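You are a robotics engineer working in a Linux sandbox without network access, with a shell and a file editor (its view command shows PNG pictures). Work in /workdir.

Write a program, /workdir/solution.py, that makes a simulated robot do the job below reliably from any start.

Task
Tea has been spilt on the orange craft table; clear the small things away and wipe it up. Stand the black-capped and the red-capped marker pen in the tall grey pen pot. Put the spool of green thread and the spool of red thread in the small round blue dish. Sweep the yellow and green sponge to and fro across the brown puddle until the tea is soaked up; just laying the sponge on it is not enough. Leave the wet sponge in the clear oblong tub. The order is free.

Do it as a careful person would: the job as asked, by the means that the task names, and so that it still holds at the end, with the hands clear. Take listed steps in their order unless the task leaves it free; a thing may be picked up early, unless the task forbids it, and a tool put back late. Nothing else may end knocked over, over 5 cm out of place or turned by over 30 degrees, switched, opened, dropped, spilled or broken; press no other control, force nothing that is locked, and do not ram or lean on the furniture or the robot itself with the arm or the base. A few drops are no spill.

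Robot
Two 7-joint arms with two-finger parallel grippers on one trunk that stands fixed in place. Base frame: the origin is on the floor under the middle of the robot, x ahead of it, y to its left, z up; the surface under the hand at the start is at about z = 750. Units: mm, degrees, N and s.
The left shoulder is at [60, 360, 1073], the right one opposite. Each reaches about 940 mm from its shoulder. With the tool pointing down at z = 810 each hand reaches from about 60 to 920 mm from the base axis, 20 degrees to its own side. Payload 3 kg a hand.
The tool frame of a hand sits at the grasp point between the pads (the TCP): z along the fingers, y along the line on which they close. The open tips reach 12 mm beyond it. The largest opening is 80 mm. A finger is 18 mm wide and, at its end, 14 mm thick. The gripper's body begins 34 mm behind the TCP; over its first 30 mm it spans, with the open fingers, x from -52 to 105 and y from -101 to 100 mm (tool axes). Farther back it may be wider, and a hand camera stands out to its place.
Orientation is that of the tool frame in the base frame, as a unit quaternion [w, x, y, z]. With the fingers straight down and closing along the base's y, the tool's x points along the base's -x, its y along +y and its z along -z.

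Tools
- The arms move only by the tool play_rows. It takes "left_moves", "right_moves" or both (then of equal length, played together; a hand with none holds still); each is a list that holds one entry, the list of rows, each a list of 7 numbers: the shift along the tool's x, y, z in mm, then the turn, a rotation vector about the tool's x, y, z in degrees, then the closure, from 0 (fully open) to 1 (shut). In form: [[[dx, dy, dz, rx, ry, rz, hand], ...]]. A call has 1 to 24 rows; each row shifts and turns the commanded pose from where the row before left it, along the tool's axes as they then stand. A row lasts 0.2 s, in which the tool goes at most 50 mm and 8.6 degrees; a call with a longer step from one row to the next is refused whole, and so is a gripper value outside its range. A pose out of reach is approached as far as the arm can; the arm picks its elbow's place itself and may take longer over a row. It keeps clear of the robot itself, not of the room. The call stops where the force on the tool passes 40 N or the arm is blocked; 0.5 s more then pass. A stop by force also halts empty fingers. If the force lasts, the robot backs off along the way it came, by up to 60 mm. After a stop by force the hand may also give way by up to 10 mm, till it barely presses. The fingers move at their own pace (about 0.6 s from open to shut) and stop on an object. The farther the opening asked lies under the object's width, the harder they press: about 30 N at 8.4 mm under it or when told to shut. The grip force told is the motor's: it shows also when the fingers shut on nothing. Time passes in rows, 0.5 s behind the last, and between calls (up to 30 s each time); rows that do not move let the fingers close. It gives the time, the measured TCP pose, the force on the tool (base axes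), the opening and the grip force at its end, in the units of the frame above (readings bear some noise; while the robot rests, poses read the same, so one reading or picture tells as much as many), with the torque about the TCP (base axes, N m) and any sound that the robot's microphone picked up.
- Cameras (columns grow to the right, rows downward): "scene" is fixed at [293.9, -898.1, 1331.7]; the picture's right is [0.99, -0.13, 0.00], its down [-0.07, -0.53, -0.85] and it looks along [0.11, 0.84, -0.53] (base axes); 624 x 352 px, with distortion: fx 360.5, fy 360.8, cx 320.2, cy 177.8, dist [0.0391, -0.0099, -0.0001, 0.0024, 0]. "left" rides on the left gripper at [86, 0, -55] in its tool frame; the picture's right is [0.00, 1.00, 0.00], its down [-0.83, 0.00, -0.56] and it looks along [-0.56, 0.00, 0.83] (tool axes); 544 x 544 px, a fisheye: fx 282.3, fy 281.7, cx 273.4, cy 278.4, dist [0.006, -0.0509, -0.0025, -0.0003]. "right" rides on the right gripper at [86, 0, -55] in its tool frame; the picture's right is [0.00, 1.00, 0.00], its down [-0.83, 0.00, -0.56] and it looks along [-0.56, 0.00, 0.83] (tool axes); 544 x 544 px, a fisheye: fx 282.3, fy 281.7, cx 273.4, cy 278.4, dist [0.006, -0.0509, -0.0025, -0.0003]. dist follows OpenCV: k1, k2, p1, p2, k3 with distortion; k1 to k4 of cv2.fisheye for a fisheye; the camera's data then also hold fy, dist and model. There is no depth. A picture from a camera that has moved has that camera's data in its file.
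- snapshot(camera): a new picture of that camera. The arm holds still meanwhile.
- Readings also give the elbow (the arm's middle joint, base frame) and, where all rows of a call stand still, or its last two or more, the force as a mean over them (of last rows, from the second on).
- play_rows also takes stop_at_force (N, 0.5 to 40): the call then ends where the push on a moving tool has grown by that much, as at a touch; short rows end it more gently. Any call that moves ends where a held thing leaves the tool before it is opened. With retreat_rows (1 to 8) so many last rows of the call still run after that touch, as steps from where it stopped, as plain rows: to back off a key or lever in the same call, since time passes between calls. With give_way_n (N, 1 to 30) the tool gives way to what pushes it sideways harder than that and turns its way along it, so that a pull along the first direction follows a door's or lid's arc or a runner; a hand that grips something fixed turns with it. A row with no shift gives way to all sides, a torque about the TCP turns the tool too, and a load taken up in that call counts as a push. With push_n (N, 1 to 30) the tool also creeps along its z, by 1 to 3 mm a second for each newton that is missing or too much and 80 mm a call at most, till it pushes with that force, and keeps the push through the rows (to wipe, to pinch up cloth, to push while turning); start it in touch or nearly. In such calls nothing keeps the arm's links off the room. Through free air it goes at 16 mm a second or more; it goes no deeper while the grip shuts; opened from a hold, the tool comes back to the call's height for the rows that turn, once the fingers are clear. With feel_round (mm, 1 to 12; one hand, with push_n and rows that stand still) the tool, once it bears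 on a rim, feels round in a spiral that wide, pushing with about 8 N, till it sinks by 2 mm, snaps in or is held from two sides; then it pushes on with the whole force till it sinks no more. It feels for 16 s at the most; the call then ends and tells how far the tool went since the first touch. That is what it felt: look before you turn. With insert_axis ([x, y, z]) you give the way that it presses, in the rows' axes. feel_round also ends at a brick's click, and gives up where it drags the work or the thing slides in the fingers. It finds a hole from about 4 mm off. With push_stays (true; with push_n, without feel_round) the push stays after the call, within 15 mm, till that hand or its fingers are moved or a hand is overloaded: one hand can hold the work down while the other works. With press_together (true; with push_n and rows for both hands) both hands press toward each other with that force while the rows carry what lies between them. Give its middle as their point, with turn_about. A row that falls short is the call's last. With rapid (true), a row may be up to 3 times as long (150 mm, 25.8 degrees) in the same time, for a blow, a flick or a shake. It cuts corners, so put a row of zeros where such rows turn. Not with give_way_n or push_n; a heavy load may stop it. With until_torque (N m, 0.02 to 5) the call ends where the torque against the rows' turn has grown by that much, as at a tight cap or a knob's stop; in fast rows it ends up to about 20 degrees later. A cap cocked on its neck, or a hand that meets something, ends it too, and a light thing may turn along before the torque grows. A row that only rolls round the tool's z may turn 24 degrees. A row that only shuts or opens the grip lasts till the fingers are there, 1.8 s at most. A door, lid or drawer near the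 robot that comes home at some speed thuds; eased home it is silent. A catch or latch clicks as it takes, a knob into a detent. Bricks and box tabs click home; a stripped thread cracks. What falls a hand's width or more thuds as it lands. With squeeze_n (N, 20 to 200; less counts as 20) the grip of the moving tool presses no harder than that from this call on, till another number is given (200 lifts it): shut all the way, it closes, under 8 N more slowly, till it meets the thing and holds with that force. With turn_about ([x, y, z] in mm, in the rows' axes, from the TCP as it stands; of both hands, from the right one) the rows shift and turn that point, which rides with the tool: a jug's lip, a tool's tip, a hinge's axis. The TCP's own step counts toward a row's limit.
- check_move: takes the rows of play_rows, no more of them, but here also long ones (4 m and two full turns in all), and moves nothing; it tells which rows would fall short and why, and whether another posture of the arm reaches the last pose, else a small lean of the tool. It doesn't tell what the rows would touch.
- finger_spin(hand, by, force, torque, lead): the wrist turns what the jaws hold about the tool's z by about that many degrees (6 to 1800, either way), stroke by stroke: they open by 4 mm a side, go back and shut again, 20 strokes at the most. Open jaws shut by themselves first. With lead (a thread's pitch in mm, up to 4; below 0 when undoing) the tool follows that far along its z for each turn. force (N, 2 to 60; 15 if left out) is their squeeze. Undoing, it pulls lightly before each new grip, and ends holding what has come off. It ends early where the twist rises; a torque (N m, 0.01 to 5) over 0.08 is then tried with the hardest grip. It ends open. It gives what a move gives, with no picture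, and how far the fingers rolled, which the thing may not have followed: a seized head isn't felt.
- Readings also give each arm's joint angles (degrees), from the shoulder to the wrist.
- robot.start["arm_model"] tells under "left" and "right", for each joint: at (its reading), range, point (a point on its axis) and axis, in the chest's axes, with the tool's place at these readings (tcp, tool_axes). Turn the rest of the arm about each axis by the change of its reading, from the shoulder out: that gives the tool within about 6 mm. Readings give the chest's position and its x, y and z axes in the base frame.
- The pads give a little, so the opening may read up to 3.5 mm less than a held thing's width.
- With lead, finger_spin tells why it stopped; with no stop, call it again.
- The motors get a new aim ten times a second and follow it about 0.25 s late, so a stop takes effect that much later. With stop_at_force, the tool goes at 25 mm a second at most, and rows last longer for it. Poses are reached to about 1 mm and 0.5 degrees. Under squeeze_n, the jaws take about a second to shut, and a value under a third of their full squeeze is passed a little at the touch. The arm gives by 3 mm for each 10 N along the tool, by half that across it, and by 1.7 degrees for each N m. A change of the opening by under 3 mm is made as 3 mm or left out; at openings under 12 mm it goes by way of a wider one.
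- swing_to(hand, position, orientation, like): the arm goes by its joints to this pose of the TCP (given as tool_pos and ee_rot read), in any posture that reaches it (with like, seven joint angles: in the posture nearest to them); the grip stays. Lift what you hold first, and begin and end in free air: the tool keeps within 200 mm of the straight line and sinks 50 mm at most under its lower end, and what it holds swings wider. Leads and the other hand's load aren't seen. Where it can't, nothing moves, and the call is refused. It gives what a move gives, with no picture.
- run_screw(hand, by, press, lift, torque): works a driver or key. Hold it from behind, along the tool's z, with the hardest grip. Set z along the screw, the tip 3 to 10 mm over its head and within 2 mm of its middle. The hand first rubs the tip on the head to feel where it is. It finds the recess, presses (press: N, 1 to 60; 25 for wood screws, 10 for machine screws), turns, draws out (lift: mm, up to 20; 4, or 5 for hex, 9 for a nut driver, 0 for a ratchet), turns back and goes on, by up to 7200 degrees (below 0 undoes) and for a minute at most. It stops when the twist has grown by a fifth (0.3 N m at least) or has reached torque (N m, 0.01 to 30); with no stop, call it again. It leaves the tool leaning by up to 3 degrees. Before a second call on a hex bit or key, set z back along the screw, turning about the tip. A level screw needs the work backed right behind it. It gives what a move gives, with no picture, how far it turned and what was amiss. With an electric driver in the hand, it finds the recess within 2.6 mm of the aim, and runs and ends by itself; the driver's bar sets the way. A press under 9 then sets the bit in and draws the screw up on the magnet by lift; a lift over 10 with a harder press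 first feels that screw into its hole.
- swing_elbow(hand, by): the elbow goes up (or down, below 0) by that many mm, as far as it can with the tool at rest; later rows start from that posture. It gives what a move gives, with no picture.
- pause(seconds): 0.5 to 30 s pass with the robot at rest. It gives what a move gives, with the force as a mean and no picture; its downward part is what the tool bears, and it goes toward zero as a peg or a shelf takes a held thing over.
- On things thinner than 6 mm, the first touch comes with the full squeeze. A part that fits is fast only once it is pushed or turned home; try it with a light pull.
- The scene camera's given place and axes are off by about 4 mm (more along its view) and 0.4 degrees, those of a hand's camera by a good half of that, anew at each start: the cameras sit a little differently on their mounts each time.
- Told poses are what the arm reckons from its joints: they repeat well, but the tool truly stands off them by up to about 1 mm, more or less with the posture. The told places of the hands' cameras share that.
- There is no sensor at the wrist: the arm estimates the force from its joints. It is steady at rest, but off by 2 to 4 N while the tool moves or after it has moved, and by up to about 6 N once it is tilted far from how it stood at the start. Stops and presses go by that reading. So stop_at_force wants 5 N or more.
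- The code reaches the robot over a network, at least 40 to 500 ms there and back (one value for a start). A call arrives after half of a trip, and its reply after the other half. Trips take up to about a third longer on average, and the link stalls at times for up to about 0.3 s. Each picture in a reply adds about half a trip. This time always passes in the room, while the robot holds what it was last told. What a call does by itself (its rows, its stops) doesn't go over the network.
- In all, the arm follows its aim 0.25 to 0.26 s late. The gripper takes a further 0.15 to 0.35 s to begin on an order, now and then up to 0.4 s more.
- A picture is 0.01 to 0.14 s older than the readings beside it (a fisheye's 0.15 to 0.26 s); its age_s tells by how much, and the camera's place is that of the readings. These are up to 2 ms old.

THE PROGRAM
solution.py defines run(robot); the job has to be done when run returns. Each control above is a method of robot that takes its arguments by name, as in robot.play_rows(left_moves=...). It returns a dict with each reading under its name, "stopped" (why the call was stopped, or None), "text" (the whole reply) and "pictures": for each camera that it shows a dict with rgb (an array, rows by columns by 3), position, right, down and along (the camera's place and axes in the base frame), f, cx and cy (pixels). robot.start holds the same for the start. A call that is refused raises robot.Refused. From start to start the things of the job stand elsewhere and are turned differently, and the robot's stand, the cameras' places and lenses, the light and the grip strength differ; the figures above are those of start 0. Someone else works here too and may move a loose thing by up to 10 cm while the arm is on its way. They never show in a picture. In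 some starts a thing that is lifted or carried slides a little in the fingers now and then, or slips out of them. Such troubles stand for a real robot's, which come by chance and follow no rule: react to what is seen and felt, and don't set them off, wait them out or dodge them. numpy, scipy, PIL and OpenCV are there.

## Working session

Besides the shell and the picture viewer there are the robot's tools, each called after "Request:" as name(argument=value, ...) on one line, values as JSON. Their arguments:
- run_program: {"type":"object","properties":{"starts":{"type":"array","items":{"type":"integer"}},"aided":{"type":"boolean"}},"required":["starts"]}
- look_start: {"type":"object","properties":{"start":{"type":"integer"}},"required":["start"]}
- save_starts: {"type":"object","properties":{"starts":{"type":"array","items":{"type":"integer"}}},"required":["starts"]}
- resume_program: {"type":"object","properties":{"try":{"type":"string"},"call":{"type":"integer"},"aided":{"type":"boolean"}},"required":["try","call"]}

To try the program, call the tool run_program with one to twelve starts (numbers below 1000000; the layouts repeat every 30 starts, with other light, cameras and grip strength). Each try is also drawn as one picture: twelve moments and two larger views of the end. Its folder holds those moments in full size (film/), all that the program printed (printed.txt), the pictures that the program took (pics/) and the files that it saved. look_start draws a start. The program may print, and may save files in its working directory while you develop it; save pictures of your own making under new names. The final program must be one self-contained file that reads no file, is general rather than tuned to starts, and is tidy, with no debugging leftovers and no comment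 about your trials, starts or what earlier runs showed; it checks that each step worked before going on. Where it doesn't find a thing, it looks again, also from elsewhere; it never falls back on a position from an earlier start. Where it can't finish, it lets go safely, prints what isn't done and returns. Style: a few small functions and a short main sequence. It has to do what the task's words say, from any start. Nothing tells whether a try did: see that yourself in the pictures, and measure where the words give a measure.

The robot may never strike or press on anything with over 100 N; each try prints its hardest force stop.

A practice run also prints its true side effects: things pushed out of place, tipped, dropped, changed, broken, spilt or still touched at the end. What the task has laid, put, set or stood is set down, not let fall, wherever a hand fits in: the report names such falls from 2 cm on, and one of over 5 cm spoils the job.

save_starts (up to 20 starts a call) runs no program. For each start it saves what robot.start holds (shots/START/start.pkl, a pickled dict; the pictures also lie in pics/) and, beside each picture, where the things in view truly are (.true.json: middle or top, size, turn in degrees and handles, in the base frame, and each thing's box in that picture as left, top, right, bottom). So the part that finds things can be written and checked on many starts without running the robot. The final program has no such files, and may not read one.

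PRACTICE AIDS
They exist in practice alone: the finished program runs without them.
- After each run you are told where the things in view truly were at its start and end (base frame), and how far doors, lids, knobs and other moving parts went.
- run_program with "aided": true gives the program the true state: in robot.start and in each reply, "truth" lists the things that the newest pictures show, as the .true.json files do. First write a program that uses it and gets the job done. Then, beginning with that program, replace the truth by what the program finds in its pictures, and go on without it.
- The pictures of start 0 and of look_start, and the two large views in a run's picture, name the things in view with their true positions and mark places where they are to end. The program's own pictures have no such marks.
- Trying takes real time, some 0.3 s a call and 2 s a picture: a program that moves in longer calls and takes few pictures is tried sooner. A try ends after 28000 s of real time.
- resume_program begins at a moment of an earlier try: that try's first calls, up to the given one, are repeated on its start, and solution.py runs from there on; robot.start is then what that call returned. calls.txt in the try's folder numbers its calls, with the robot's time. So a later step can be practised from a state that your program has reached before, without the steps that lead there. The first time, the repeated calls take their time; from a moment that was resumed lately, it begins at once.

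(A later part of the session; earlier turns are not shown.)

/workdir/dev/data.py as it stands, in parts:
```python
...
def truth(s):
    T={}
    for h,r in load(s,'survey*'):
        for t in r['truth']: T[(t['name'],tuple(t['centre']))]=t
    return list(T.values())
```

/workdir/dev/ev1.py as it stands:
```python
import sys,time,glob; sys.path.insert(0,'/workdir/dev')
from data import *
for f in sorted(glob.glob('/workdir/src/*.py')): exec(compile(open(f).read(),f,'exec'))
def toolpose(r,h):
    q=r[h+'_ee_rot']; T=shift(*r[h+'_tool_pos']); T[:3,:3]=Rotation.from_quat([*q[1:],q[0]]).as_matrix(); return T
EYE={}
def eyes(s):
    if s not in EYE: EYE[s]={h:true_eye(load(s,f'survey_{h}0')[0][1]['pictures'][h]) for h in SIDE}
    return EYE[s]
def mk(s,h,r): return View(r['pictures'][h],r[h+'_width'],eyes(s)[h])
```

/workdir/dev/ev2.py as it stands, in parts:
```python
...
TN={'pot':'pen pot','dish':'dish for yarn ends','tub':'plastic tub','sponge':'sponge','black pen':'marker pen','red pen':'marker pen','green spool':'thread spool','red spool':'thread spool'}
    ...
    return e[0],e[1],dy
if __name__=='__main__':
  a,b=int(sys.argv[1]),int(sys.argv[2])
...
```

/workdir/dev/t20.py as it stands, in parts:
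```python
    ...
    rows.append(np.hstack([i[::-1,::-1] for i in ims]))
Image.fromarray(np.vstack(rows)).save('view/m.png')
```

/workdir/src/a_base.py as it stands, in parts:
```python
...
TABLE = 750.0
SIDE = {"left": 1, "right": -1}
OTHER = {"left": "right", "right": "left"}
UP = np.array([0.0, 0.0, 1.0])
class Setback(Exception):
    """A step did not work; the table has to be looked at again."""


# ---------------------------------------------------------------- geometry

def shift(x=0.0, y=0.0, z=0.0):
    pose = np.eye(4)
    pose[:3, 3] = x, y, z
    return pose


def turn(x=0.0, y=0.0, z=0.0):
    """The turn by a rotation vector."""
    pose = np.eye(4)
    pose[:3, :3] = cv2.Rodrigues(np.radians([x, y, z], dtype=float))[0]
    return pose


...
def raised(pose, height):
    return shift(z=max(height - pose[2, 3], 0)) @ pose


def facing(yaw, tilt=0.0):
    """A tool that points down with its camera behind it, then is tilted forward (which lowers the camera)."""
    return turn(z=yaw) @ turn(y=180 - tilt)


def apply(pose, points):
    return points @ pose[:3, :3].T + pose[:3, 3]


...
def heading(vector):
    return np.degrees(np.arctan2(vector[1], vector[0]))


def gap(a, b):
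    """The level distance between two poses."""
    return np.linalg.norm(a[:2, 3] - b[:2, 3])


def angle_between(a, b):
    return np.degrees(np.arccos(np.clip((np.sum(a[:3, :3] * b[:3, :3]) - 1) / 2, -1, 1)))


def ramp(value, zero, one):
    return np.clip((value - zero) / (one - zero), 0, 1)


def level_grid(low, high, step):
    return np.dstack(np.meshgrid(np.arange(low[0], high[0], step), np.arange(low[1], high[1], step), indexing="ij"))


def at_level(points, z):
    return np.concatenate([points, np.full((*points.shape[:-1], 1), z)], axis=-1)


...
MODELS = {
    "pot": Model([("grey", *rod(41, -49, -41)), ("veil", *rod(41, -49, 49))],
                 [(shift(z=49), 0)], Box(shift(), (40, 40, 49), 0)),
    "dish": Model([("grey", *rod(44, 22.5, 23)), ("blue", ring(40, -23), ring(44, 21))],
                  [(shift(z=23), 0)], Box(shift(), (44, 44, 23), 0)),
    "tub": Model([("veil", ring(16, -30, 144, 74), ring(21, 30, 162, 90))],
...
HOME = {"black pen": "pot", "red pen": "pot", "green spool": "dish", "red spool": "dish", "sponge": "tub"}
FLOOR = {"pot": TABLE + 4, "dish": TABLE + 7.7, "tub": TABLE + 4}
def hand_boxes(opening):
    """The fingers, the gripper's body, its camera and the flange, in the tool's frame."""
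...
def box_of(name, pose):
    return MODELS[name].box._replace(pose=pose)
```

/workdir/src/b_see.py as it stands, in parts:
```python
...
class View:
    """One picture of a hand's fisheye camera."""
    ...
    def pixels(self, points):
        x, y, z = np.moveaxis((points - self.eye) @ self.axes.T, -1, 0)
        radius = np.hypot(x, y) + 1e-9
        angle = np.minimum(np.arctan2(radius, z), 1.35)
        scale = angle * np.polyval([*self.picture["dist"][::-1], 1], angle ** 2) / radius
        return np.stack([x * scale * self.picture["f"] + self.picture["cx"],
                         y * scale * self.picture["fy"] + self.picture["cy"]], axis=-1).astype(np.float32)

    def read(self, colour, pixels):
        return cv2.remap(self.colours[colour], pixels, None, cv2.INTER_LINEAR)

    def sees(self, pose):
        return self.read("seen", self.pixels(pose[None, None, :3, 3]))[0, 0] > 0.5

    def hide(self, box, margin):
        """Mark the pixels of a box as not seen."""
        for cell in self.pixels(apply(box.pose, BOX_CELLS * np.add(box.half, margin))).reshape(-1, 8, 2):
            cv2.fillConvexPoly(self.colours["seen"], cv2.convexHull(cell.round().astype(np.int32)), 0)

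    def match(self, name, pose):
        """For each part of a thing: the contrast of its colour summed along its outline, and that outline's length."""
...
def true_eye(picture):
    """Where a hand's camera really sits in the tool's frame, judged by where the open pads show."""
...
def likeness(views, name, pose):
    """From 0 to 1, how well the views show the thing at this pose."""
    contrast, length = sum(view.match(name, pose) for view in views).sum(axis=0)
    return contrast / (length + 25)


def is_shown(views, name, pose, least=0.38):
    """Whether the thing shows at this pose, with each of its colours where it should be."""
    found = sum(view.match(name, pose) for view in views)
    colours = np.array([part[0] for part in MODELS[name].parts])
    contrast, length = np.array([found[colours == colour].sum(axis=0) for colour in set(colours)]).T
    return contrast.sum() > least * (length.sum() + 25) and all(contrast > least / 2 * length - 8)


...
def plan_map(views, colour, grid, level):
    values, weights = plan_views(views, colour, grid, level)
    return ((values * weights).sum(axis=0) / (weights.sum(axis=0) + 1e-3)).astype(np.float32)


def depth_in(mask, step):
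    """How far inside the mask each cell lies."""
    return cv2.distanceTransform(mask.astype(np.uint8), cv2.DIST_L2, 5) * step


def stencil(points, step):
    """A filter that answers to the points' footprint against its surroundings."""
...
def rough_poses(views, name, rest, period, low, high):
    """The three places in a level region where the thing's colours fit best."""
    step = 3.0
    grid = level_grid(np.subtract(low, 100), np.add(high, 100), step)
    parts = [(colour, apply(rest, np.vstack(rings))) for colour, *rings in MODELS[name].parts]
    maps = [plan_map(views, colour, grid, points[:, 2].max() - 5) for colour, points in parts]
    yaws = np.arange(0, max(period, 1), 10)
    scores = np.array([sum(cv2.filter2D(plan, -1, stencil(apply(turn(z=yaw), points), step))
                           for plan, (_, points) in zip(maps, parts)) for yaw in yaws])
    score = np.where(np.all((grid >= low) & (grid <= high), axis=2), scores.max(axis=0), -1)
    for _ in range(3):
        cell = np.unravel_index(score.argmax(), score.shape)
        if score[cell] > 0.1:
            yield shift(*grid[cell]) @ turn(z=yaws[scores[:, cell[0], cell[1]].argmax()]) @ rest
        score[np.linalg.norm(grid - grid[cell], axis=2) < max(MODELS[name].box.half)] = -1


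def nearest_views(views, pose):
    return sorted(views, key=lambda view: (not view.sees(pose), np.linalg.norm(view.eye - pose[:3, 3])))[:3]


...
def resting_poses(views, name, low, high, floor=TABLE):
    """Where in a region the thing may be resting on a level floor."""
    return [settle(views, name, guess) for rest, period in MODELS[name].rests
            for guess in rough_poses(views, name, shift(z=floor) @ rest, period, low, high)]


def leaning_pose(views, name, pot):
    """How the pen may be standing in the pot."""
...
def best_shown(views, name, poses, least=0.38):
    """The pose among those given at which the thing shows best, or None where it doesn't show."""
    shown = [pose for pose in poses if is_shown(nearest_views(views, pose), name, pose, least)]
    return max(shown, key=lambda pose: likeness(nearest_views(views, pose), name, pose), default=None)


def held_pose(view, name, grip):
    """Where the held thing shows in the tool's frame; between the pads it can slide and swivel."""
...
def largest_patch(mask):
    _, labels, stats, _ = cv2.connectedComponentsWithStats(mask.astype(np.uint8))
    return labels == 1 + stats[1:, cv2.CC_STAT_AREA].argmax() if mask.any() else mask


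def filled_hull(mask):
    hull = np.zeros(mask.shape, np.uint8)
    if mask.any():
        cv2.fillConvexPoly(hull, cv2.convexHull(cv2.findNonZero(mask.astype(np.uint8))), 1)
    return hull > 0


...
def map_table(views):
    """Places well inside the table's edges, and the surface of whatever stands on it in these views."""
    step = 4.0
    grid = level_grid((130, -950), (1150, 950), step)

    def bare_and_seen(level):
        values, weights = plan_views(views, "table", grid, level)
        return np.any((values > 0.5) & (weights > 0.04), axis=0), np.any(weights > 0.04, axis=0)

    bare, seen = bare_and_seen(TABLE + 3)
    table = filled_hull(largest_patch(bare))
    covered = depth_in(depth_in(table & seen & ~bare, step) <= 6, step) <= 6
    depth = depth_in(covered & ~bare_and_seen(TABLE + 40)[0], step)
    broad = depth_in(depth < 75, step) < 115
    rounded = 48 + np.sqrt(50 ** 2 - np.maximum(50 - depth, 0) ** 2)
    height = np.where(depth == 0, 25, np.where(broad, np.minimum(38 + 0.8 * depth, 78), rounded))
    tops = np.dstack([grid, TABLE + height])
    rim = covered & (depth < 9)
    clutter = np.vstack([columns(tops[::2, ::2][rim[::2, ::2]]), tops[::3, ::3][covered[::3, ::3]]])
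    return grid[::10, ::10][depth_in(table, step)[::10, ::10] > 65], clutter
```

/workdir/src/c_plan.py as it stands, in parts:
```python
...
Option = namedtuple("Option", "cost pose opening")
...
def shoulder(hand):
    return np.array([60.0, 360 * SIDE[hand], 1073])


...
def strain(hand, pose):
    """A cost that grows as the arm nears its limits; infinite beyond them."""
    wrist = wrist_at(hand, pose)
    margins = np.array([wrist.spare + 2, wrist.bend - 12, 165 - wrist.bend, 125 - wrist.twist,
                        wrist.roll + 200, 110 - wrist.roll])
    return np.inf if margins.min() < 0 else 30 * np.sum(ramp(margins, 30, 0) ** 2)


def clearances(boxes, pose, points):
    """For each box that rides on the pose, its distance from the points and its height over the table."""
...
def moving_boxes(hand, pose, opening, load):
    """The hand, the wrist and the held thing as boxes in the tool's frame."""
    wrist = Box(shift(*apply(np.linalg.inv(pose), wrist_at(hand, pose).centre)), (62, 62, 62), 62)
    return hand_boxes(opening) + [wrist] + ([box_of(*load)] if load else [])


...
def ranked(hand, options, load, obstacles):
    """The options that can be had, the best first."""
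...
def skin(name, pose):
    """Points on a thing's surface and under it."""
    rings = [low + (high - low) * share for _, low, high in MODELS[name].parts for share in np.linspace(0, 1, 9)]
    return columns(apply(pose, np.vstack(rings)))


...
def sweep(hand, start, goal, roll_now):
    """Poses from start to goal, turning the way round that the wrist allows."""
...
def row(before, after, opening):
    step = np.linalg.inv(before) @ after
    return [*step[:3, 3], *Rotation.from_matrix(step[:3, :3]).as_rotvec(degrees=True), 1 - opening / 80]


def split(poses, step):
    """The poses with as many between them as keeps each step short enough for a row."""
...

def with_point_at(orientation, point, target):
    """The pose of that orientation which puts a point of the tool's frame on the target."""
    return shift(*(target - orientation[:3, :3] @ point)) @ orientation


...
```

```bash
cd /workdir && python3 - <<'E'
s=open('src/c_plan.py').read()
s=s[:s.index('def with_point_at')]
s+='''def pad_at(point, orientation):
    """The pose of that orientation which has the middle of the pads at the point."""
    return shift(*point) @ orientation @ shift(z=-4)


def rod_grasps(rod_pose, along, tilts, openings):
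    """Across a lying rod, that far from its middle towards either end, as deep as the table allows."""
    for end, tilt, roll, opening in product((1, -1), tilts, (0, -5, 5, -9, 9), openings):
        top = end * rod_pose[:3, 2]
        pose = shift(*rod_pose[:3, 3] + along * top) @ turn(*roll * top) @ facing(heading(top), tilt)
        height = clearances(hand_boxes(opening)[:6], pose, np.zeros((0, 3)))[1].min()
        back = turn(*roll * top)[:3, 2]
        cost = 25 * (end < 0) + 0.5 * abs(tilt - tilts[0]) + 5 * abs(roll) + 10 * (opening < openings[0])
        yield Option(cost, shift(*back * (2 - height) / back[2]) @ pose, opening)


def pen_grasps(pen):
    """Near an end, with the hand leaning back so that it can stand the pen up."""
    return rod_grasps(pen, 47, (-40, -50, -28), (46, 32))


def is_upright(pose):
    return abs(pose[2, 2]) > 0.7


def spool_grasps(spool):
    """A standing spool under its top flange; a lying one so that it can be stood up."""
    if not is_upright(spool):
        return rod_grasps(spool, 6, (12, 0), (54, 42))
    return [Option(0.6 * abs(tilt) + 10 * (opening < 50), pad_at(spool[:3, 3] + 8 * UP, facing(yaw, tilt)), opening)
            for yaw, tilt, opening in product(range(0, 360, 15), (0, 12, -15, -28, -40), (58, 42))]


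def sponge_grasps(sponge, tilt, along=0, height=4):
    """Across the sponge's width, best with that tilt and that far from its middle."""
    for end, lean, roll in product((1, -1), (0, -25, -36), (0, -7, 7)):
        ahead = end * sponge[:3, 0]
        pose = pad_at(sponge[:3, 3] - along * ahead + height * UP, turn(*roll * ahead) @ facing(heading(ahead), lean))
        yield Option(3 * abs(lean - tilt) + 8 * abs(roll), pose, 80)


def upright_tilt(grip):
    """The tool's tilt at which the held thing's axis is upright."""
    return (heading([grip[2, 2], grip[0, 2]]) + 100) % 180 - 100


def set_down(load, orientation, place, floor):
    """The tool's pose that has the held thing's middle over the place and its lowest point on the floor."""
    pose = shift(*place - (orientation @ load[1])[:2, 3], TABLE) @ orientation
    return shift(z=floor - TABLE - clearances([box_of(*load)], pose, np.zeros((0, 3)))[1, 0]) @ pose


def pot_places(load, pot):
    """The pen leans a little away from the hand, across the pot's middle or beside the other pen."""
    for yaw, (lean, along, across) in product(range(0, 360, 15), POT_SPOTS):
        place = apply(pot @ turn(z=yaw - heading(pot[:2, 0])), np.array([along, across, 0]))[:2]
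        pose = set_down(load, facing(yaw, upright_tilt(load[1]) - lean), place, FLOOR["pot"])
        yield Option(0.5 * abs(lean - 14) + 0.5 * abs(across), raised(pose, TABLE + 116), 30)


POT_SPOTS = [(14, 2, 0), *product((5, 11), (-8, 2, 10), (-22, -14, 14, 22)), *product([3], (-22, -14, 14, 22), [0])]


def dish_places(load, dish):
    """Off the middle, so that there is room for both spools and for the fingers."""
    for yaw, offset in product(range(0, 360, 15), (-16, 16, -19, 19)):
        place = dish[:2, 3] + offset * turn(z=yaw)[:2, 0]
        yield Option(5 * (abs(offset) - 16), set_down(load, facing(yaw, upright_tilt(load[1])), place, FLOOR["dish"]), 33)


def tub_places(load, tub):
    """The fingers do not fit in the tub: the sponge goes in at a slant, far end first, with them over the rim."""
    for end, slant in product((1, -1), (40, 33, 47)):
        ahead = end * tub[:2, 0]
        pose = set_down(load, facing(heading(ahead), upright_tilt(load[1]) - slant), tub[:2, 3] + 12 * ahead, FLOOR["tub"])
        yield Option(abs(slant - 40), raised(pose, TABLE + 79), 76)


def table_places(load, spots, tea):
    """Dry spots that both hands reach: a pen lies there, a spool stands and the sponge lies flat."""
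    name, grip = load
    tilt = upright_tilt(grip) - 90 if "pen" in name else max(upright_tilt(grip), -64)
    for spot in spots:
        far = max(np.linalg.norm(spot - shoulder(hand)[:2]) for hand in SIDE)
        wet = np.linalg.norm(np.vstack([tea, [0, 0]]) - spot, axis=1).min()
        if far < 900:
            for yaw in range(0, 360, 30):
                yield Option(max(far - 720, 0) + 2 * max(80 - wet, 0), set_down(load, facing(yaw, tilt), spot, TABLE),
                             80 if name == "sponge" else 44)


def strokes_over(hand, load, tea, obstacles):
    """Straight strokes that the sponge can make across the tea: the yaw, the two ends, and which tea each sweeps."""
    for yaw in range(0, 360, 30):
        frame = turn(z=yaw)[:2, :2]
        flat = set_down(load, facing(yaw, upright_tilt(load[1])), np.zeros(2), TABLE - 3)
        across, along = (tea @ frame).T
        for lane in np.arange(across.min() - 25, across.max() + 25, 12):
            in_lane = abs(across - lane) < 36
            if not in_lane.any():
                continue
            stops = np.arange(along[in_lane].min() - 35, along[in_lane].max() + 45, 12)
            poses = [shift(*frame @ (lane, stop)) @ flat for stop in stops]
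            free = [strain(hand, pose) < 45
                    and clearances(moving_boxes(hand, pose, 50, load), pose, obstacles)[0].min() > 7 for pose in poses]
            for is_free, run in groupby(range(len(stops)), free.__getitem__):
                first, *_, last = 2 * list(run)
                if is_free and last - first >= 3:
                    swept = in_lane & (along > stops[first] - 24) & (along < stops[last] + 24)
                    yield Stroke(yaw, poses[first], poses[last], swept, abs(across - lane))


Stroke = namedtuple("Stroke", "yaw start end swept off_middle")
'''
open('src/c_plan.py','w').write(s)
E
cat > src/d_rig.py <<'E'


# ---------------------------------------------------------------- the robot

class Rig:
    """The two arms, and what each holds: the thing's name and its pose in the tool's frame."""

    def __init__(self, robot):
        self.robot = robot
        self.state = dict(robot.start)
        self.eyes = {hand: true_eye(robot.start["pictures"][hand]) for hand in SIDE}
        self.offset = dict.fromkeys(SIDE, np.zeros(3))
        self.opening = dict.fromkeys(SIDE, 80)
        self.load = dict.fromkeys(SIDE)

    def pose(self, hand):
        w, x, y, z = self.state[hand + "_ee_rot"]
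        pose = shift(*self.state[hand + "_tool_pos"] + self.offset[hand])
        pose[:3, :3] = Rotation.from_quat([x, y, z, w]).as_matrix()
        return pose

    def rows(self, hand, poses):
        return [[float(value) for value in row(before, after, self.opening[hand])]
                for before, after in zip(poses, poses[1:])]

    def can_follow(self, hand, poses):
        rows = self.rows(hand, [self.pose(hand), *poses])
        return "fall short" not in self.robot.check_move(**{hand + "_moves": [rows]})["text"]

    def play(self, hand, rows, **options):
        self.state.update(self.robot.play_rows(**{hand + "_moves": [rows]}, **options))
        if self.load[hand] and not self.grips(hand, self.load[hand][0]):
            name, self.load[hand] = self.load[hand][0], None
            raise Setback(f"the {name} slipped out")

    def move(self, hand, poses, step=45, **options):
        """Go through the poses; tells whether the hand got to the last one."""
        path = split([self.pose(hand), *poses], step)
        rows = self.rows(hand, path + path[-1:])
        for first in range(0, len(rows), 24):
            self.play(hand, rows[first:first + 24], **options)
            if self.state["stopped"]:
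                break
        pose = self.pose(hand)
        return np.linalg.norm(pose[:3, 3] - path[-1][:3, 3]) < 5 and angle_between(pose, path[-1]) < 4

    def lift(self, hand, by):
        self.move(hand, [shift(z=by) @ self.pose(hand)], step=20)

    def set_fingers(self, hand, opening):
        self.opening[hand] = opening
        self.play(hand, self.rows(hand, [shift()] * 2))
        self.play(hand, self.rows(hand, [shift()] * 3))

    def grips(self, hand, name):
        least, most = GRIPS[name.split()[-1]][1:]
        return least < self.state[hand + "_width"] < most and self.state[hand + "_finger_force"] > 1

    def look(self, hand):
        """A new view; it also shows where a held thing has slid to in the fingers."""
        picture = self.robot.snapshot(camera=hand)["pictures"][hand]
        view = View(picture, self.state[hand + "_width"], self.eyes[hand])
        self.offset[hand] = view.tool[:3, 3] - self.state[hand + "_tool_pos"]
        if self.load[hand]:
            name, grip = self.load[hand]
            seen = held_pose(view, name, grip)
            self.load[hand] = name, grip if seen is None else seen
            view.hide(box_of(name, view.tool @ self.load[hand][1]), 3)
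        return view


# The opening to ask for, and the widths between which the fingers stop when they have the thing.
GRIPS = {"pen": (0, 10, 25), "spool": (0, 17, 33), "sponge": (47, 40, 60)}
SURVEY = [(560, 170, 1100), (700, 330, 1080), (480, 480, 1100)]
SECOND_SURVEY = [(380, 140, 1030), (660, 90, 1030), (640, 600, 1030), (400, 560, 1030)]
WHOLE_TABLE = (130, -900), (1050, 900)


class Workplace:
    """What is known of the table, and how to get about over it."""

    def __init__(self, rig):
        self.rig = rig
        self.things = {}
        self.spots, self.clutter = np.zeros((0, 2)), np.zeros((0, 3))
        self.tea = np.zeros((0, 2))
        self.misses = []

    def obstacles(self, but=None):
        return np.vstack([self.clutter, *(skin(name, pose) for name, pose in self.things.items() if name != but)])

    def is_home(self, name):
        return name in self.things and HOME[name] in self.things and gap(self.things[name], self.things[HOME[name]]) < 42

    def route(self, hand, goal, obstacles):
        """The lowest way to the goal that keeps clear of everything."""
        start, load = self.rig.pose(hand), self.rig.load[hand]
        for height in np.arange(min(start[2, 3], goal[2, 3], 1080), 1100, 20):
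            path = sweep(hand, raised(start, height), raised(goal, height), self.rig.state[hand + "_joint angles"][6])
            if all(clearances(moving_boxes(hand, pose, 80, load), pose, obstacles).min() > 22 for pose in path):
                break
        return path + [goal]

    def travel(self, hand, goal):
        return self.rig.move(hand, self.route(hand, goal, self.obstacles()))

    def go_to_post(self, hand, post):
        x, y, z = post
        goal = shift(x, y * SIDE[hand], z) @ facing(0, -10)
        if not self.travel(hand, goal):
            self.travel(hand, goal)

    def park(self, hand):
        self.go_to_post(hand, SURVEY[-1])

    def look_round(self, posts, hands=SIDE):
        views = []
        for hand in hands:
            for post in posts:
                self.go_to_post(hand, post)
                views.append(self.rig.look(hand))
            self.park(hand)
        return views

    def find(self, views, name, low, high):
        """Note where the thing shows in a region, on the table or in its container; tells whether it does."""
        poses = resting_poses(views, name, low, high)
        home = self.things.get(HOME.get(name))
        if home is not None and np.all((low < home[:2, 3]) & (home[:2, 3] < high)):
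            poses += ([leaning_pose(views, name, home)] if "pen" in name else
                      resting_poses(views, name, home[:2, 3] - 27, home[:2, 3] + 27, FLOOR[HOME[name]]))
        pose = best_shown(views, name, poses)
        if pose is not None:
            self.things[name] = pose
        return pose is not None

    def survey(self, posts=SURVEY):
        """Find everything anew."""
        views = self.look_round(posts)
        held = [load[0] for load in self.rig.load.values() if load]
        self.things = {}
        complete = all([self.find(views, name, *WHOLE_TABLE) for name in MODELS if name not in held])
        if complete or not len(self.spots):
            for view, (name, pose) in product(views, self.things.items()):
                view.hide(box_of(name, pose), 7)
            self.spots, self.clutter = map_table(views)

    def glance(self, hand, target):
        """Look again at a thing and at its neighbours; tells whether it still shows."""
        views, centre = [self.rig.look(hand)], self.things[target]
        found = self.find(views, target, centre[:2, 3] - 130, centre[:2, 3] + 130)
        for name, pose in list(self.things.items()):
            inside = HOME.get(name) == target and gap(pose, centre) < 42
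            if inside:
                self.things[name] = shift(*(self.things[target] - centre)[:2, 3]) @ pose
            elif name != target and gap(pose, centre) < 280 and views[0].sees(pose) and not is_shown(views, name, pose, 0.2):
                self.find(views, name, pose[:2, 3] - 130, pose[:2, 3] + 130)
        return found

    def best_option(self, hand, options, rise, obstacles):
        """The best option that the arm can get to, and the way to that height over it."""
        now = self.rig.pose(hand)

        def with_effort(option):
            turning = angle_between(now, option.pose)
            missed = sum(gap(miss, option.pose) < 8 and angle_between(miss, option.pose) < 8 for miss in self.misses)
            return option._replace(cost=option.cost + 0.08 * turning + 8 * (turning > 6) + 30 * missed)

        for _, option in zip(range(25), ranked(hand, map(with_effort, options), self.rig.load[hand], obstacles)):
            route = self.route(hand, shift(z=rise) @ option.pose, self.obstacles())
            if self.rig.can_follow(hand, route + [option.pose]):
                return option, route
        raise OutOfReach(f"the {hand} hand has no way there")

    def approach(self, hand, target, options, rise):
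        """Hover over the best of the options for the target, until a look from there bears it out."""
        confirmed = False
        for _ in range(6):
            pose = self.things[target]
            option, route = self.best_option(hand, options(pose), rise, self.obstacles(but=None if self.rig.load[hand] else target))
            confirmed = confirmed and angle_between(self.rig.pose(hand), option.pose) < 20
            if not self.rig.move(hand, route):
                self.misses.append(option.pose)
                raise Setback(f"the way to the {target} was barred")
            if confirmed:
                return option
            if not self.glance(hand, target):
                raise Setback(f"the {target} is not where it was")
            confirmed = gap(pose, self.things[target]) < 15
        raise Setback(f"the {target} does not stay put")

    def inspect(self, name):
        """Look closely into a thing's container, from further and further round; tells whether it is in there."""
        home = self.things[HOME[name]]
        hand = hand_for(home)
        outward = heading(home[:3, 3] - shoulder(hand))
        for yaw, back in ((0, 30), (50, 70), (-50, 70)):
            orientation = facing(outward + yaw, -15)
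            self.travel(hand, shift(*home[:2, 3] + (70 - back) * turn(z=outward + yaw)[:2, 0], home[2, 3] + 150) @ orientation)
            views = [self.rig.look(hand)]
            self.find(views, HOME[name], home[:2, 3] - 130, home[:2, 3] + 130)
            if self.find(views, name, home[:2, 3] - 160, home[:2, 3] + 160):
                return


def hand_for(pose):
    return "left" if pose[1, 3] > 0 else "right"
E
cat > src/e_job.py <<'E'


# ---------------------------------------------------------------- the job

def pick(place, hand, name, grasps):
    rig = place.rig
    rig.opening[hand] = 80
    option = place.approach(hand, name, grasps, rise=105)
    rig.opening[hand] = option.opening
    arrived = rig.move(hand, [option.pose], stop_at_force=10)
    if arrived:
        rig.set_fingers(hand, GRIPS[name.split()[-1]][0])
    if not (arrived and rig.grips(hand, name)):
        place.misses.append(option.pose)
        rig.set_fingers(hand, option.opening)
        raise Setback(f"the fingers missed the {name}")
    rig.load[hand] = name, np.linalg.inv(option.pose) @ place.things.pop(name)
    rig.lift(hand, 30)


def let_down(place, hand, option):
    """Lower the held thing until it rests, let go and rise clear of it."""
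    rig = place.rig
    name, grip = rig.load[hand]
    if rig.move(hand, [shift(z=9) @ option.pose], stop_at_force=10):
        rig.move(hand, [shift(z=-1 if name == "sponge" else -3) @ option.pose], step=1.5, stop_at_force=6)
    if rig.pose(hand)[2, 3] > option.pose[2, 3] + 12:
        place.misses.append(option.pose)
        raise Setback(f"something is in the way of the {name}")
    rig.load[hand] = None
    rig.set_fingers(hand, option.opening)
    rig.lift(hand, 60)


def set_aside(place, hand):
    """Put the held thing on a free spot of the table."""
    rig = place.rig
    rig.look(hand)
    name, grip = rig.load[hand]
    here = rig.pose(hand)
    options = [option._replace(cost=option.cost + 0.1 * gap(here, option.pose))
               for option in table_places(rig.load[hand], place.spots, place.tea)]
    option, route = place.best_option(hand, options, 35, place.obstacles())
    if not rig.move(hand, route):
        raise Setback(f"the way for the {name} was barred")
    let_down(place, hand, option)
    place.things[name] = option.pose @ grip


def search(place, name):
    """Look for a thing from more and more places until it and its container are known."""
    for posts in (None, SURVEY, SECOND_SURVEY):
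        if posts and not (name in place.things and HOME[name] in place.things):
            place.survey(posts)
        if name not in place.things and HOME[name] in place.things:
            place.inspect(name)
    return name in place.things and HOME[name] in place.things


GRASPS = {"pen": pen_grasps, "spool": spool_grasps, "sponge": lambda sponge: sponge_grasps(sponge, 0, 32, 9)}
PLACES = {"pot": (pot_places, 150), "dish": (dish_places, 85), "tub": (tub_places, 110)}


def put_away(place, name):
    """One go at getting a thing into its container, or else to where the next go can."""
    rig, home = place.rig, HOME[name]
    hand = hand_for(place.things[home])
    grasps, (places, rise) = GRASPS[name.split()[-1]], PLACES[home]
    toppled = "spool" in name and not is_upright(place.things[name])
    place.park(OTHER[hand])
    try:
        pick(place, hand, name, grasps)
    except OutOfReach:
        place.park(hand)
        pick(place, OTHER[hand], name, grasps)
        return set_aside(place, OTHER[hand])
    if toppled:
        return set_aside(place, hand)
    let_down(place, hand, place.approach(hand, home, lambda pose: places(rig.load[hand], pose), rise))
    place.inspect(name)


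def recover(place, setback):
    """Rise clear, put down what is still held and look at the table again."""
    print("trying again:", setback)
    for hand in SIDE:
        for _ in range(3):
            try:
                if place.rig.pose(hand)[2, 3] < TABLE + 200:
                    place.rig.lift(hand, 70)
                if place.rig.load[hand]:
                    set_aside(place, hand)
                place.rig.opening[hand] = 80
                place.park(hand)
                break
            except Setback as trouble:
                print("trying again:", trouble)
    place.survey()


def stow(place, name):
    """Get a thing into its container; tells whether it is seen there."""
    for _ in range(7):
        try:
            if not search(place, name) or place.is_home(name):
                break
            put_away(place, name)
        except Setback as setback:
            recover(place, setback)
    return place.is_home(name)


def sweep_tea(place, hand):
    """Sweep the held sponge to and fro, lane by lane, over all the tea that this hand can get at."""
    rig, obstacles = place.rig, place.obstacles()
    strokes = list(strokes_over(hand, rig.load[hand], place.tea, obstacles))
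    wet, yaw = np.ones(len(place.tea), bool), None

    def worth(stroke):
        gain = np.sum((stroke.swept & wet) * (1 - stroke.off_middle / 250))
        return gain * (1 if stroke.yaw == yaw else 0.7) * (1 - angle_between(rig.pose(hand), stroke.start) / 1500)

    while strokes:
        stroke = strokes.pop(int(np.argmax([worth(stroke) for stroke in strokes])))
        if worth(stroke) == 0:
            break
        route = place.route(hand, shift(z=12) @ stroke.start, obstacles)
        if not rig.can_follow(hand, route + [stroke.start, stroke.end]):
            continue
        if not (rig.move(hand, route) and rig.move(hand, [stroke.start], step=5)
                and all(rig.move(hand, [stroke.end, stroke.start], step=15) for _ in range(2))):
            raise Setback("the sponge was held up")
        wet, yaw = wet & ~stroke.swept, stroke.yaw
    place.tea = place.tea[wet]


def wipe_up(place):
    """Wipe until no tea shows; tells whether that came about."""
    spill, hand = None, "left"
    for _ in range(8):
        try:
            if not search(place, "sponge"):
                return False
            place.tea, spill = tea_spots(place.look_round(SURVEY[:1]), place.things, spill)
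            if not len(place.tea) or place.is_home("sponge"):
                return not len(place.tea)
            hand = OTHER[hand]
            far = np.linalg.norm(place.tea - shoulder(hand)[:2], axis=1).max() > 800
            pick(place, hand, "sponge", lambda sponge: sponge_grasps(sponge, -25 if far else 0))
            sweep_tea(place, hand)
            set_aside(place, hand)
            place.park(hand)
        except Setback as setback:
            recover(place, setback)
    return False


def run(robot):
    place = Workplace(Rig(robot))
    small_things = [name for name in HOME if name != "sponge"]
    place.survey()
    for name in small_things:
        stow(place, name)
    dry = wipe_up(place)
    stow(place, "sponge")
    place.survey()
    left = [f"the {name} is not seen in the {HOME[name]}" for name in HOME if not stow(place, name)]
    for hand in SIDE:
        place.park(hand)
    print("not done: " + "; ".join(left + ["tea is left"] * (not dry)) if left or not dry else "done")
E
python3 - <<'E'
s=open('/workdir/src/a_base.py').read()
s=s.replace('''looked at again."""
''','''looked at again."""


class OutOfReach(Setback):
    """The hand has no free way to do the step."""
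''',1)
open('/workdir/src/a_base.py','w').write(s)
s=open('/workdir/src/b_see.py').read()
s+='''

def tea_spots(views, things, spill):
    """The places that are wet, and the middle of the spill; where that is not known yet, the spill is the biggest stain."""
    step = 2.0
    grid = level_grid((150, -450), (1000, 550), step)
    for view, (name, pose) in product(views, things.items()):
        view.hide(box_of(name, pose), 6)
    bare = plan_map(views, "table", grid, TABLE) > 0.4
    light, tint = (plan_map(views, colour, grid, TABLE) for colour in ("light", "tint"))
    wet = bare & (light < -0.11) & (cv2.GaussianBlur(tint, (0, 0), 1.5) > 0.08)
    wet = depth_in(depth_in(wet, step) <= 2.5, step) <= 2.5
    if spill is None:
        wet = filled_hull(largest_patch(wet))
        spill = grid[wet].mean(axis=0) if wet.any() else None
    else:
        wet &= np.linalg.norm(grid - spill, axis=2) < 180
    wet = depth_in(~wet, step) < 7
    return grid[::3, ::3][wet[::3, ::3]], spill
'''
open('/workdir/src/b_see.py','w').write(s)
E
cat > dev/t21.py <<'E'
import sys; sys.path.insert(0,'dev')
from ev2 import *
from PIL import Image
import os
def world(s):
    f=f'/tmp/world{s}.pkl'
    if os.path.exists(f): return pickle.load(open(f,'rb'))
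    views=[mk(s,h,r) for h,r in load(s,'survey*')]
    W=Workplace(None)
    for n in MODELS:
        if not W.find(views,n,*WHOLE_TABLE): print(s,n,'not found')
    for view, (name, pose) in product(views, W.things.items()): view.hide(box_of(name, pose), 7)
    W.spots,W.clutter=map_table(views)
    W.tea,sp=tea_spots([views[0],views[3]],W.things,None)
    g=level_grid((200,-850),(1150,850),2.5)
    ims=[cv2.remap(v.picture['rgb'],v.pixels(at_level(g,760)),None,1) for v in (views[1],views[4])]
    im=np.where((g[...,1]>0)[...,None],ims[0],ims[1])
    d=dict(things=W.things,spots=W.spots,clutter=W.clutter,tea=W.tea,im=im)
    pickle.dump(d,open(f,'wb')); return d
def draw(d):
    im=d['im'].copy()
    def put(P,c):
        i=((P[:,:2]-(200,-850))/2.5).round().astype(int); ok=(i>=0).all(1)&(i<im.shape[:2]).all(1)
        im[i[ok,0],i[ok,1]]=c if np.ndim(c)==1 else c[ok]
    C=d['clutter']; C=C[np.argsort(C[:,2])]
    col=cv2.applyColorMap((ramp(C[:,2],760,850)*255).astype('u1')[:,None],cv2.COLORMAP_JET)[:,0,::-1]
    for o in ((0,0),(2.5,0),(0,2.5),(2.5,2.5)): put(C[:,:2]+o,col); put(d['spots']+o,(0,0,0))
    put(d['tea'],(0,255,255))
    for n,p in d['things'].items(): put(skin(n,p),(255,0,255))
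    return im[::-1,::-1]
if __name__=='__main__':
    S=list(map(int,sys.argv[1].split(',')))
    if len(sys.argv)>2:
        for s in range(*S): world(s)
    else:
        ims=[draw(world(s)) for s in S]
        Image.fromarray(np.vstack([np.hstack(ims[i:i+2]) for i in range(0,len(ims),2)])).save('view/m.png')
E
export OMP_NUM_THREADS=1 OPENBLAS_NUM_THREADS=1; rm -f /tmp/world*; time python3 dev/t21.py 45,47,48,49,43,44
```

```text
45 red spool not found
49 red spool not found
43 red spool not found
44 red spool not found
real	2m19.412s
user	2m18.312s
sys	0m3.978s
```

View /workdir/view/m.png

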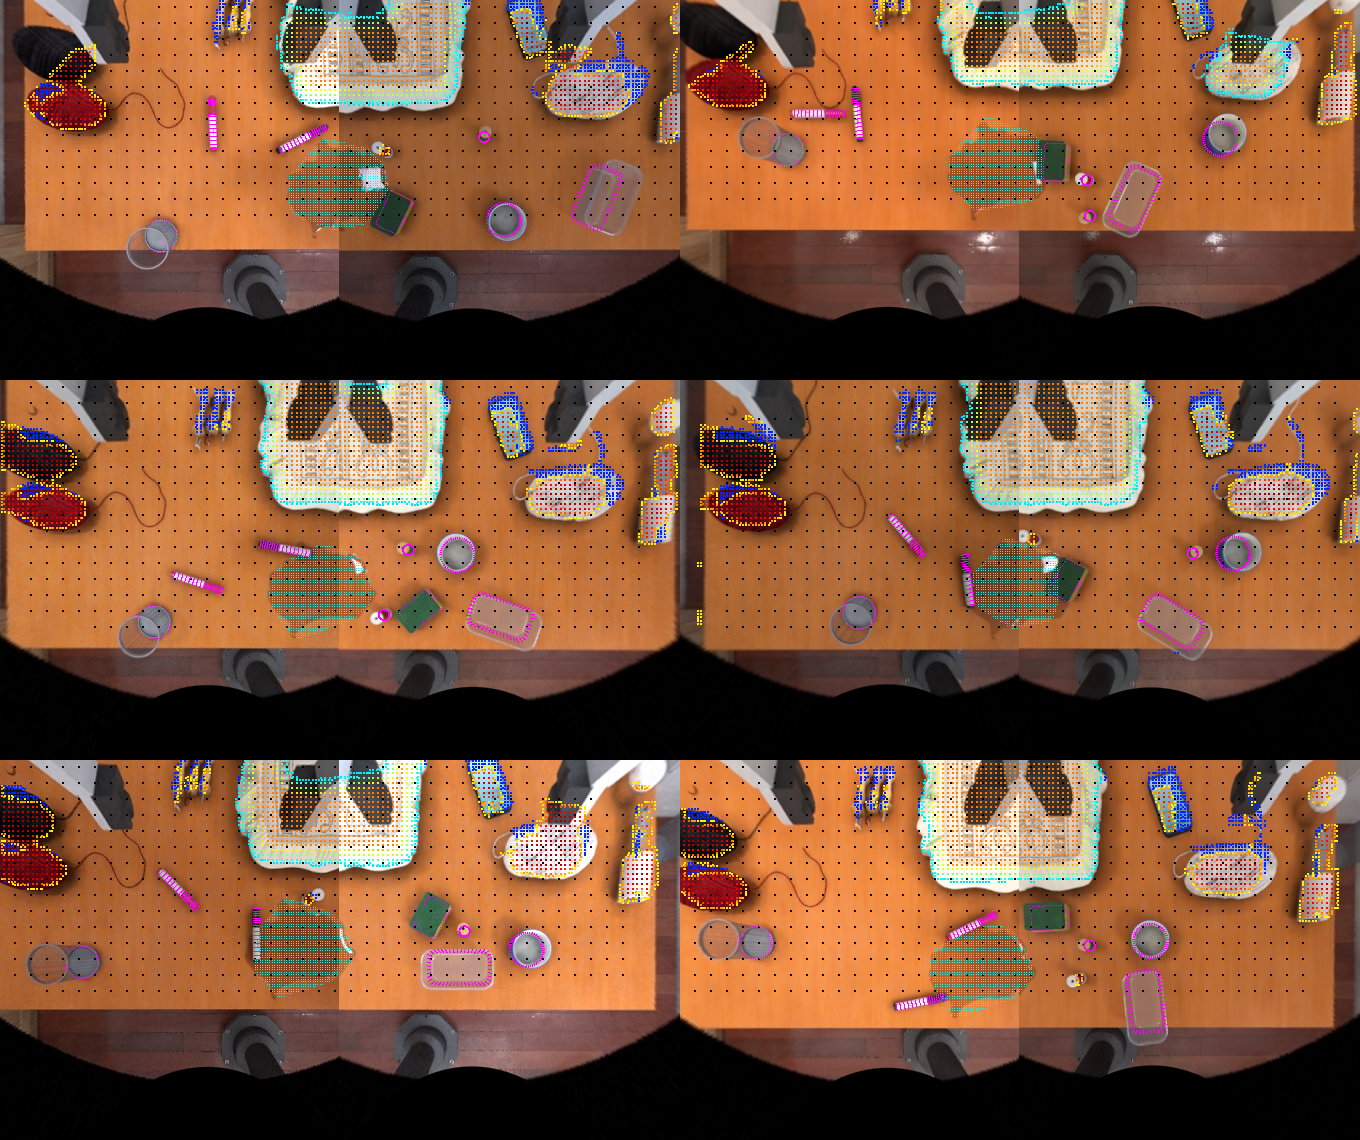

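```bash
cd /workdir && cat > dev/t15.py <<'E'
import sys; sys.path.insert(0,'dev')
from ev2 import *
name=sys.argv[1]
for s in map(int,sys.argv[2].split(',')):
    views=[mk(s,h,r) for h,r in load(s,'survey*')]; T=truth(s)
    print(s,[t['centre'] for t in T if t['name']==TN[name]])
    for pose in resting_poses(views,name,*WHOLE_TABLE):
        near = nearest_views(views, pose)
        print('  ',np.round(pose[:3,3]),round(likeness(near,name,pose),2),np.round(sum(v.match(name,pose) for v in near)).tolist())
E
python3 dev/t15.py "red spool" 45,49,43,47
```

```text
45 [[807.0, -362.0, 771.0], [771.0, -115.0, 771.0]]
   [ 316. -631.  772.] 0.32 [[0.0, 74.0], [60.0, 91.0], [0.0, 0.0]]
   [818. 312. 772.] 0.09 [[0.0, 143.0], [38.0, 235.0], [0.0, 0.0]]
   [851. 320. 772.] 0.01 [[5.0, 173.0], [-0.0, 245.0], [0.0, 0.0]]
   [ 334. -639.  764.] 0.08 [[2.0, 142.0], [0.0, 131.0], [26.0, 32.0]]
   [ 295. -660.  764.] 0.25 [[0.0, 82.0], [45.0, 73.0], [0.0, 0.0]]
   [ 767. -117.  764.] 0.18 [[93.0, 280.0], [-3.0, 35.0], [3.0, 185.0]]
49 [[715.0, -431.0, 771.0], [751.0, -29.0, 771.0]]
   [ 310. -632.  772.] 0.43 [[1.0, 53.0], [71.0, 90.0], [0.0, 0.0]]
   [776. 300. 772.] 0.15 [[0.0, 122.0], [53.0, 213.0], [0.0, 0.0]]
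   [787. 311. 772.] 0.09 [[-1.0, 143.0], [37.0, 235.0], [0.0, 0.0]]
   [ 291. -652.  764.] 0.23 [[0.0, 82.0], [42.0, 72.0], [0.0, 0.0]]
   [ 329. -641.  764.] 0.08 [[0.0, 134.0], [0.0, 121.0], [26.0, 32.0]]
   [ 292. -619.  764.] 0.09 [[0.0, 116.0], [0.0, 65.0], [21.0, 32.0]]
43 [[722.0, -312.0, 771.0], [801.0, 73.0, 771.0]]
   [ 320. -620.  772.] 0.38 [[1.0, 74.0], [70.0, 91.0], [0.0, 0.0]]
   [ 799. -726.  772.] 0.23 [[0.0, 142.0], [75.0, 156.0], [0.0, 0.0]]
   [832. 411. 772.] 0.03 [[-2.0, 184.0], [16.0, 246.0], [0.0, 0.0]]
   [ 339. -625.  764.] 0.08 [[-1.0, 148.0], [0.0, 137.0], [29.0, 32.0]]
   [ 815. -743.  764.] 0.16 [[0.0, 125.0], [51.0, 165.0], [0.0, 0.0]]
   [ 301. -638.  764.] 0.21 [[0.0, 85.0], [39.0, 72.0], [0.0, 0.0]]
47 [[609.0, -175.0, 771.0], [699.0, -167.0, 771.0]]
   [ 318. -627.  772.] 0.25 [[-1.0, 64.0], [46.0, 91.0], [0.0, 0.0]]
   [836. 405. 772.] 0.11 [[3.0, 186.0], [47.0, 245.0], [0.0, 0.0]]
   [ 698. -168.  772.] 0.81 [[109.0, 145.0], [243.0, 262.0], [0.0, 0.0]]
   [862. 458. 764.] 0.29 [[169.0, 295.0], [0.0, 51.0], [-8.0, 187.0]]
   [ 868. -791.  764.] 0.18 [[0.0, 110.0], [56.0, 170.0], [0.0, 0.0]]
   [ 347. -629.  764.] 0.07 [[-1.0, 159.0], [0.0, 137.0], [27.0, 32.0]]
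```

```bash
cd /workdir && python3 - <<'E'
s=open('src/b_see.py').read()
s=s.replace('''    parts = [(colour, apply(rest, np.vstack(rings))) for colour, *rings in MODELS[name].parts]
    maps = [plan_map(views, colour, grid, points[:, 2].max() - 5) for colour, points in parts]
''','''    parts = [(colour, apply(rest, np.vstack(rings))) for colour, *rings in MODELS[name].parts[:2]]
    maps = [plan_map(views, colour, grid, points[:, 2].max() - 5 if colour == "veil" else points[:, 2].mean())
            for colour, points in parts]
''')
s=s.replace('''    scores = np.array([sum(cv2.filter2D(plan, -1, stencil(apply(turn(z=yaw), points), step))
''','''    scores = np.array([sum(np.sqrt(cv2.filter2D(plan, -1, stencil(apply(turn(z=yaw), points), step)).clip(0))
''').replace("if score[cell] > 0.1:","if score[cell] > 0.35:")
a=s.index('    covered = depth_in('); b=s.index('    broad = ')
s=s[:a]+'''    covered = depth_in(depth_in(table & seen & ~bare, step) <= 6, step) <= 6
    bare, seen = bare_and_seen(TABLE + 40)
    depth = depth_in((depth_in(~covered, step) < 35) & seen & ~bare, step)
    covered |= depth > 0
'''+s[b:]
open('src/b_see.py','w').write(s)
E
export OMP_NUM_THREADS=1 OPENBLAS_NUM_THREADS=1; rm -f /tmp/world*; time (python3 dev/t21.py 40,55 x & python3 dev/t21.py 55,70 x; wait); python3 dev/t21.py 45,47,68,69,43,44
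```

```text
real	6m2.194s
user	11m35.245s
sys	0m15.488s
```

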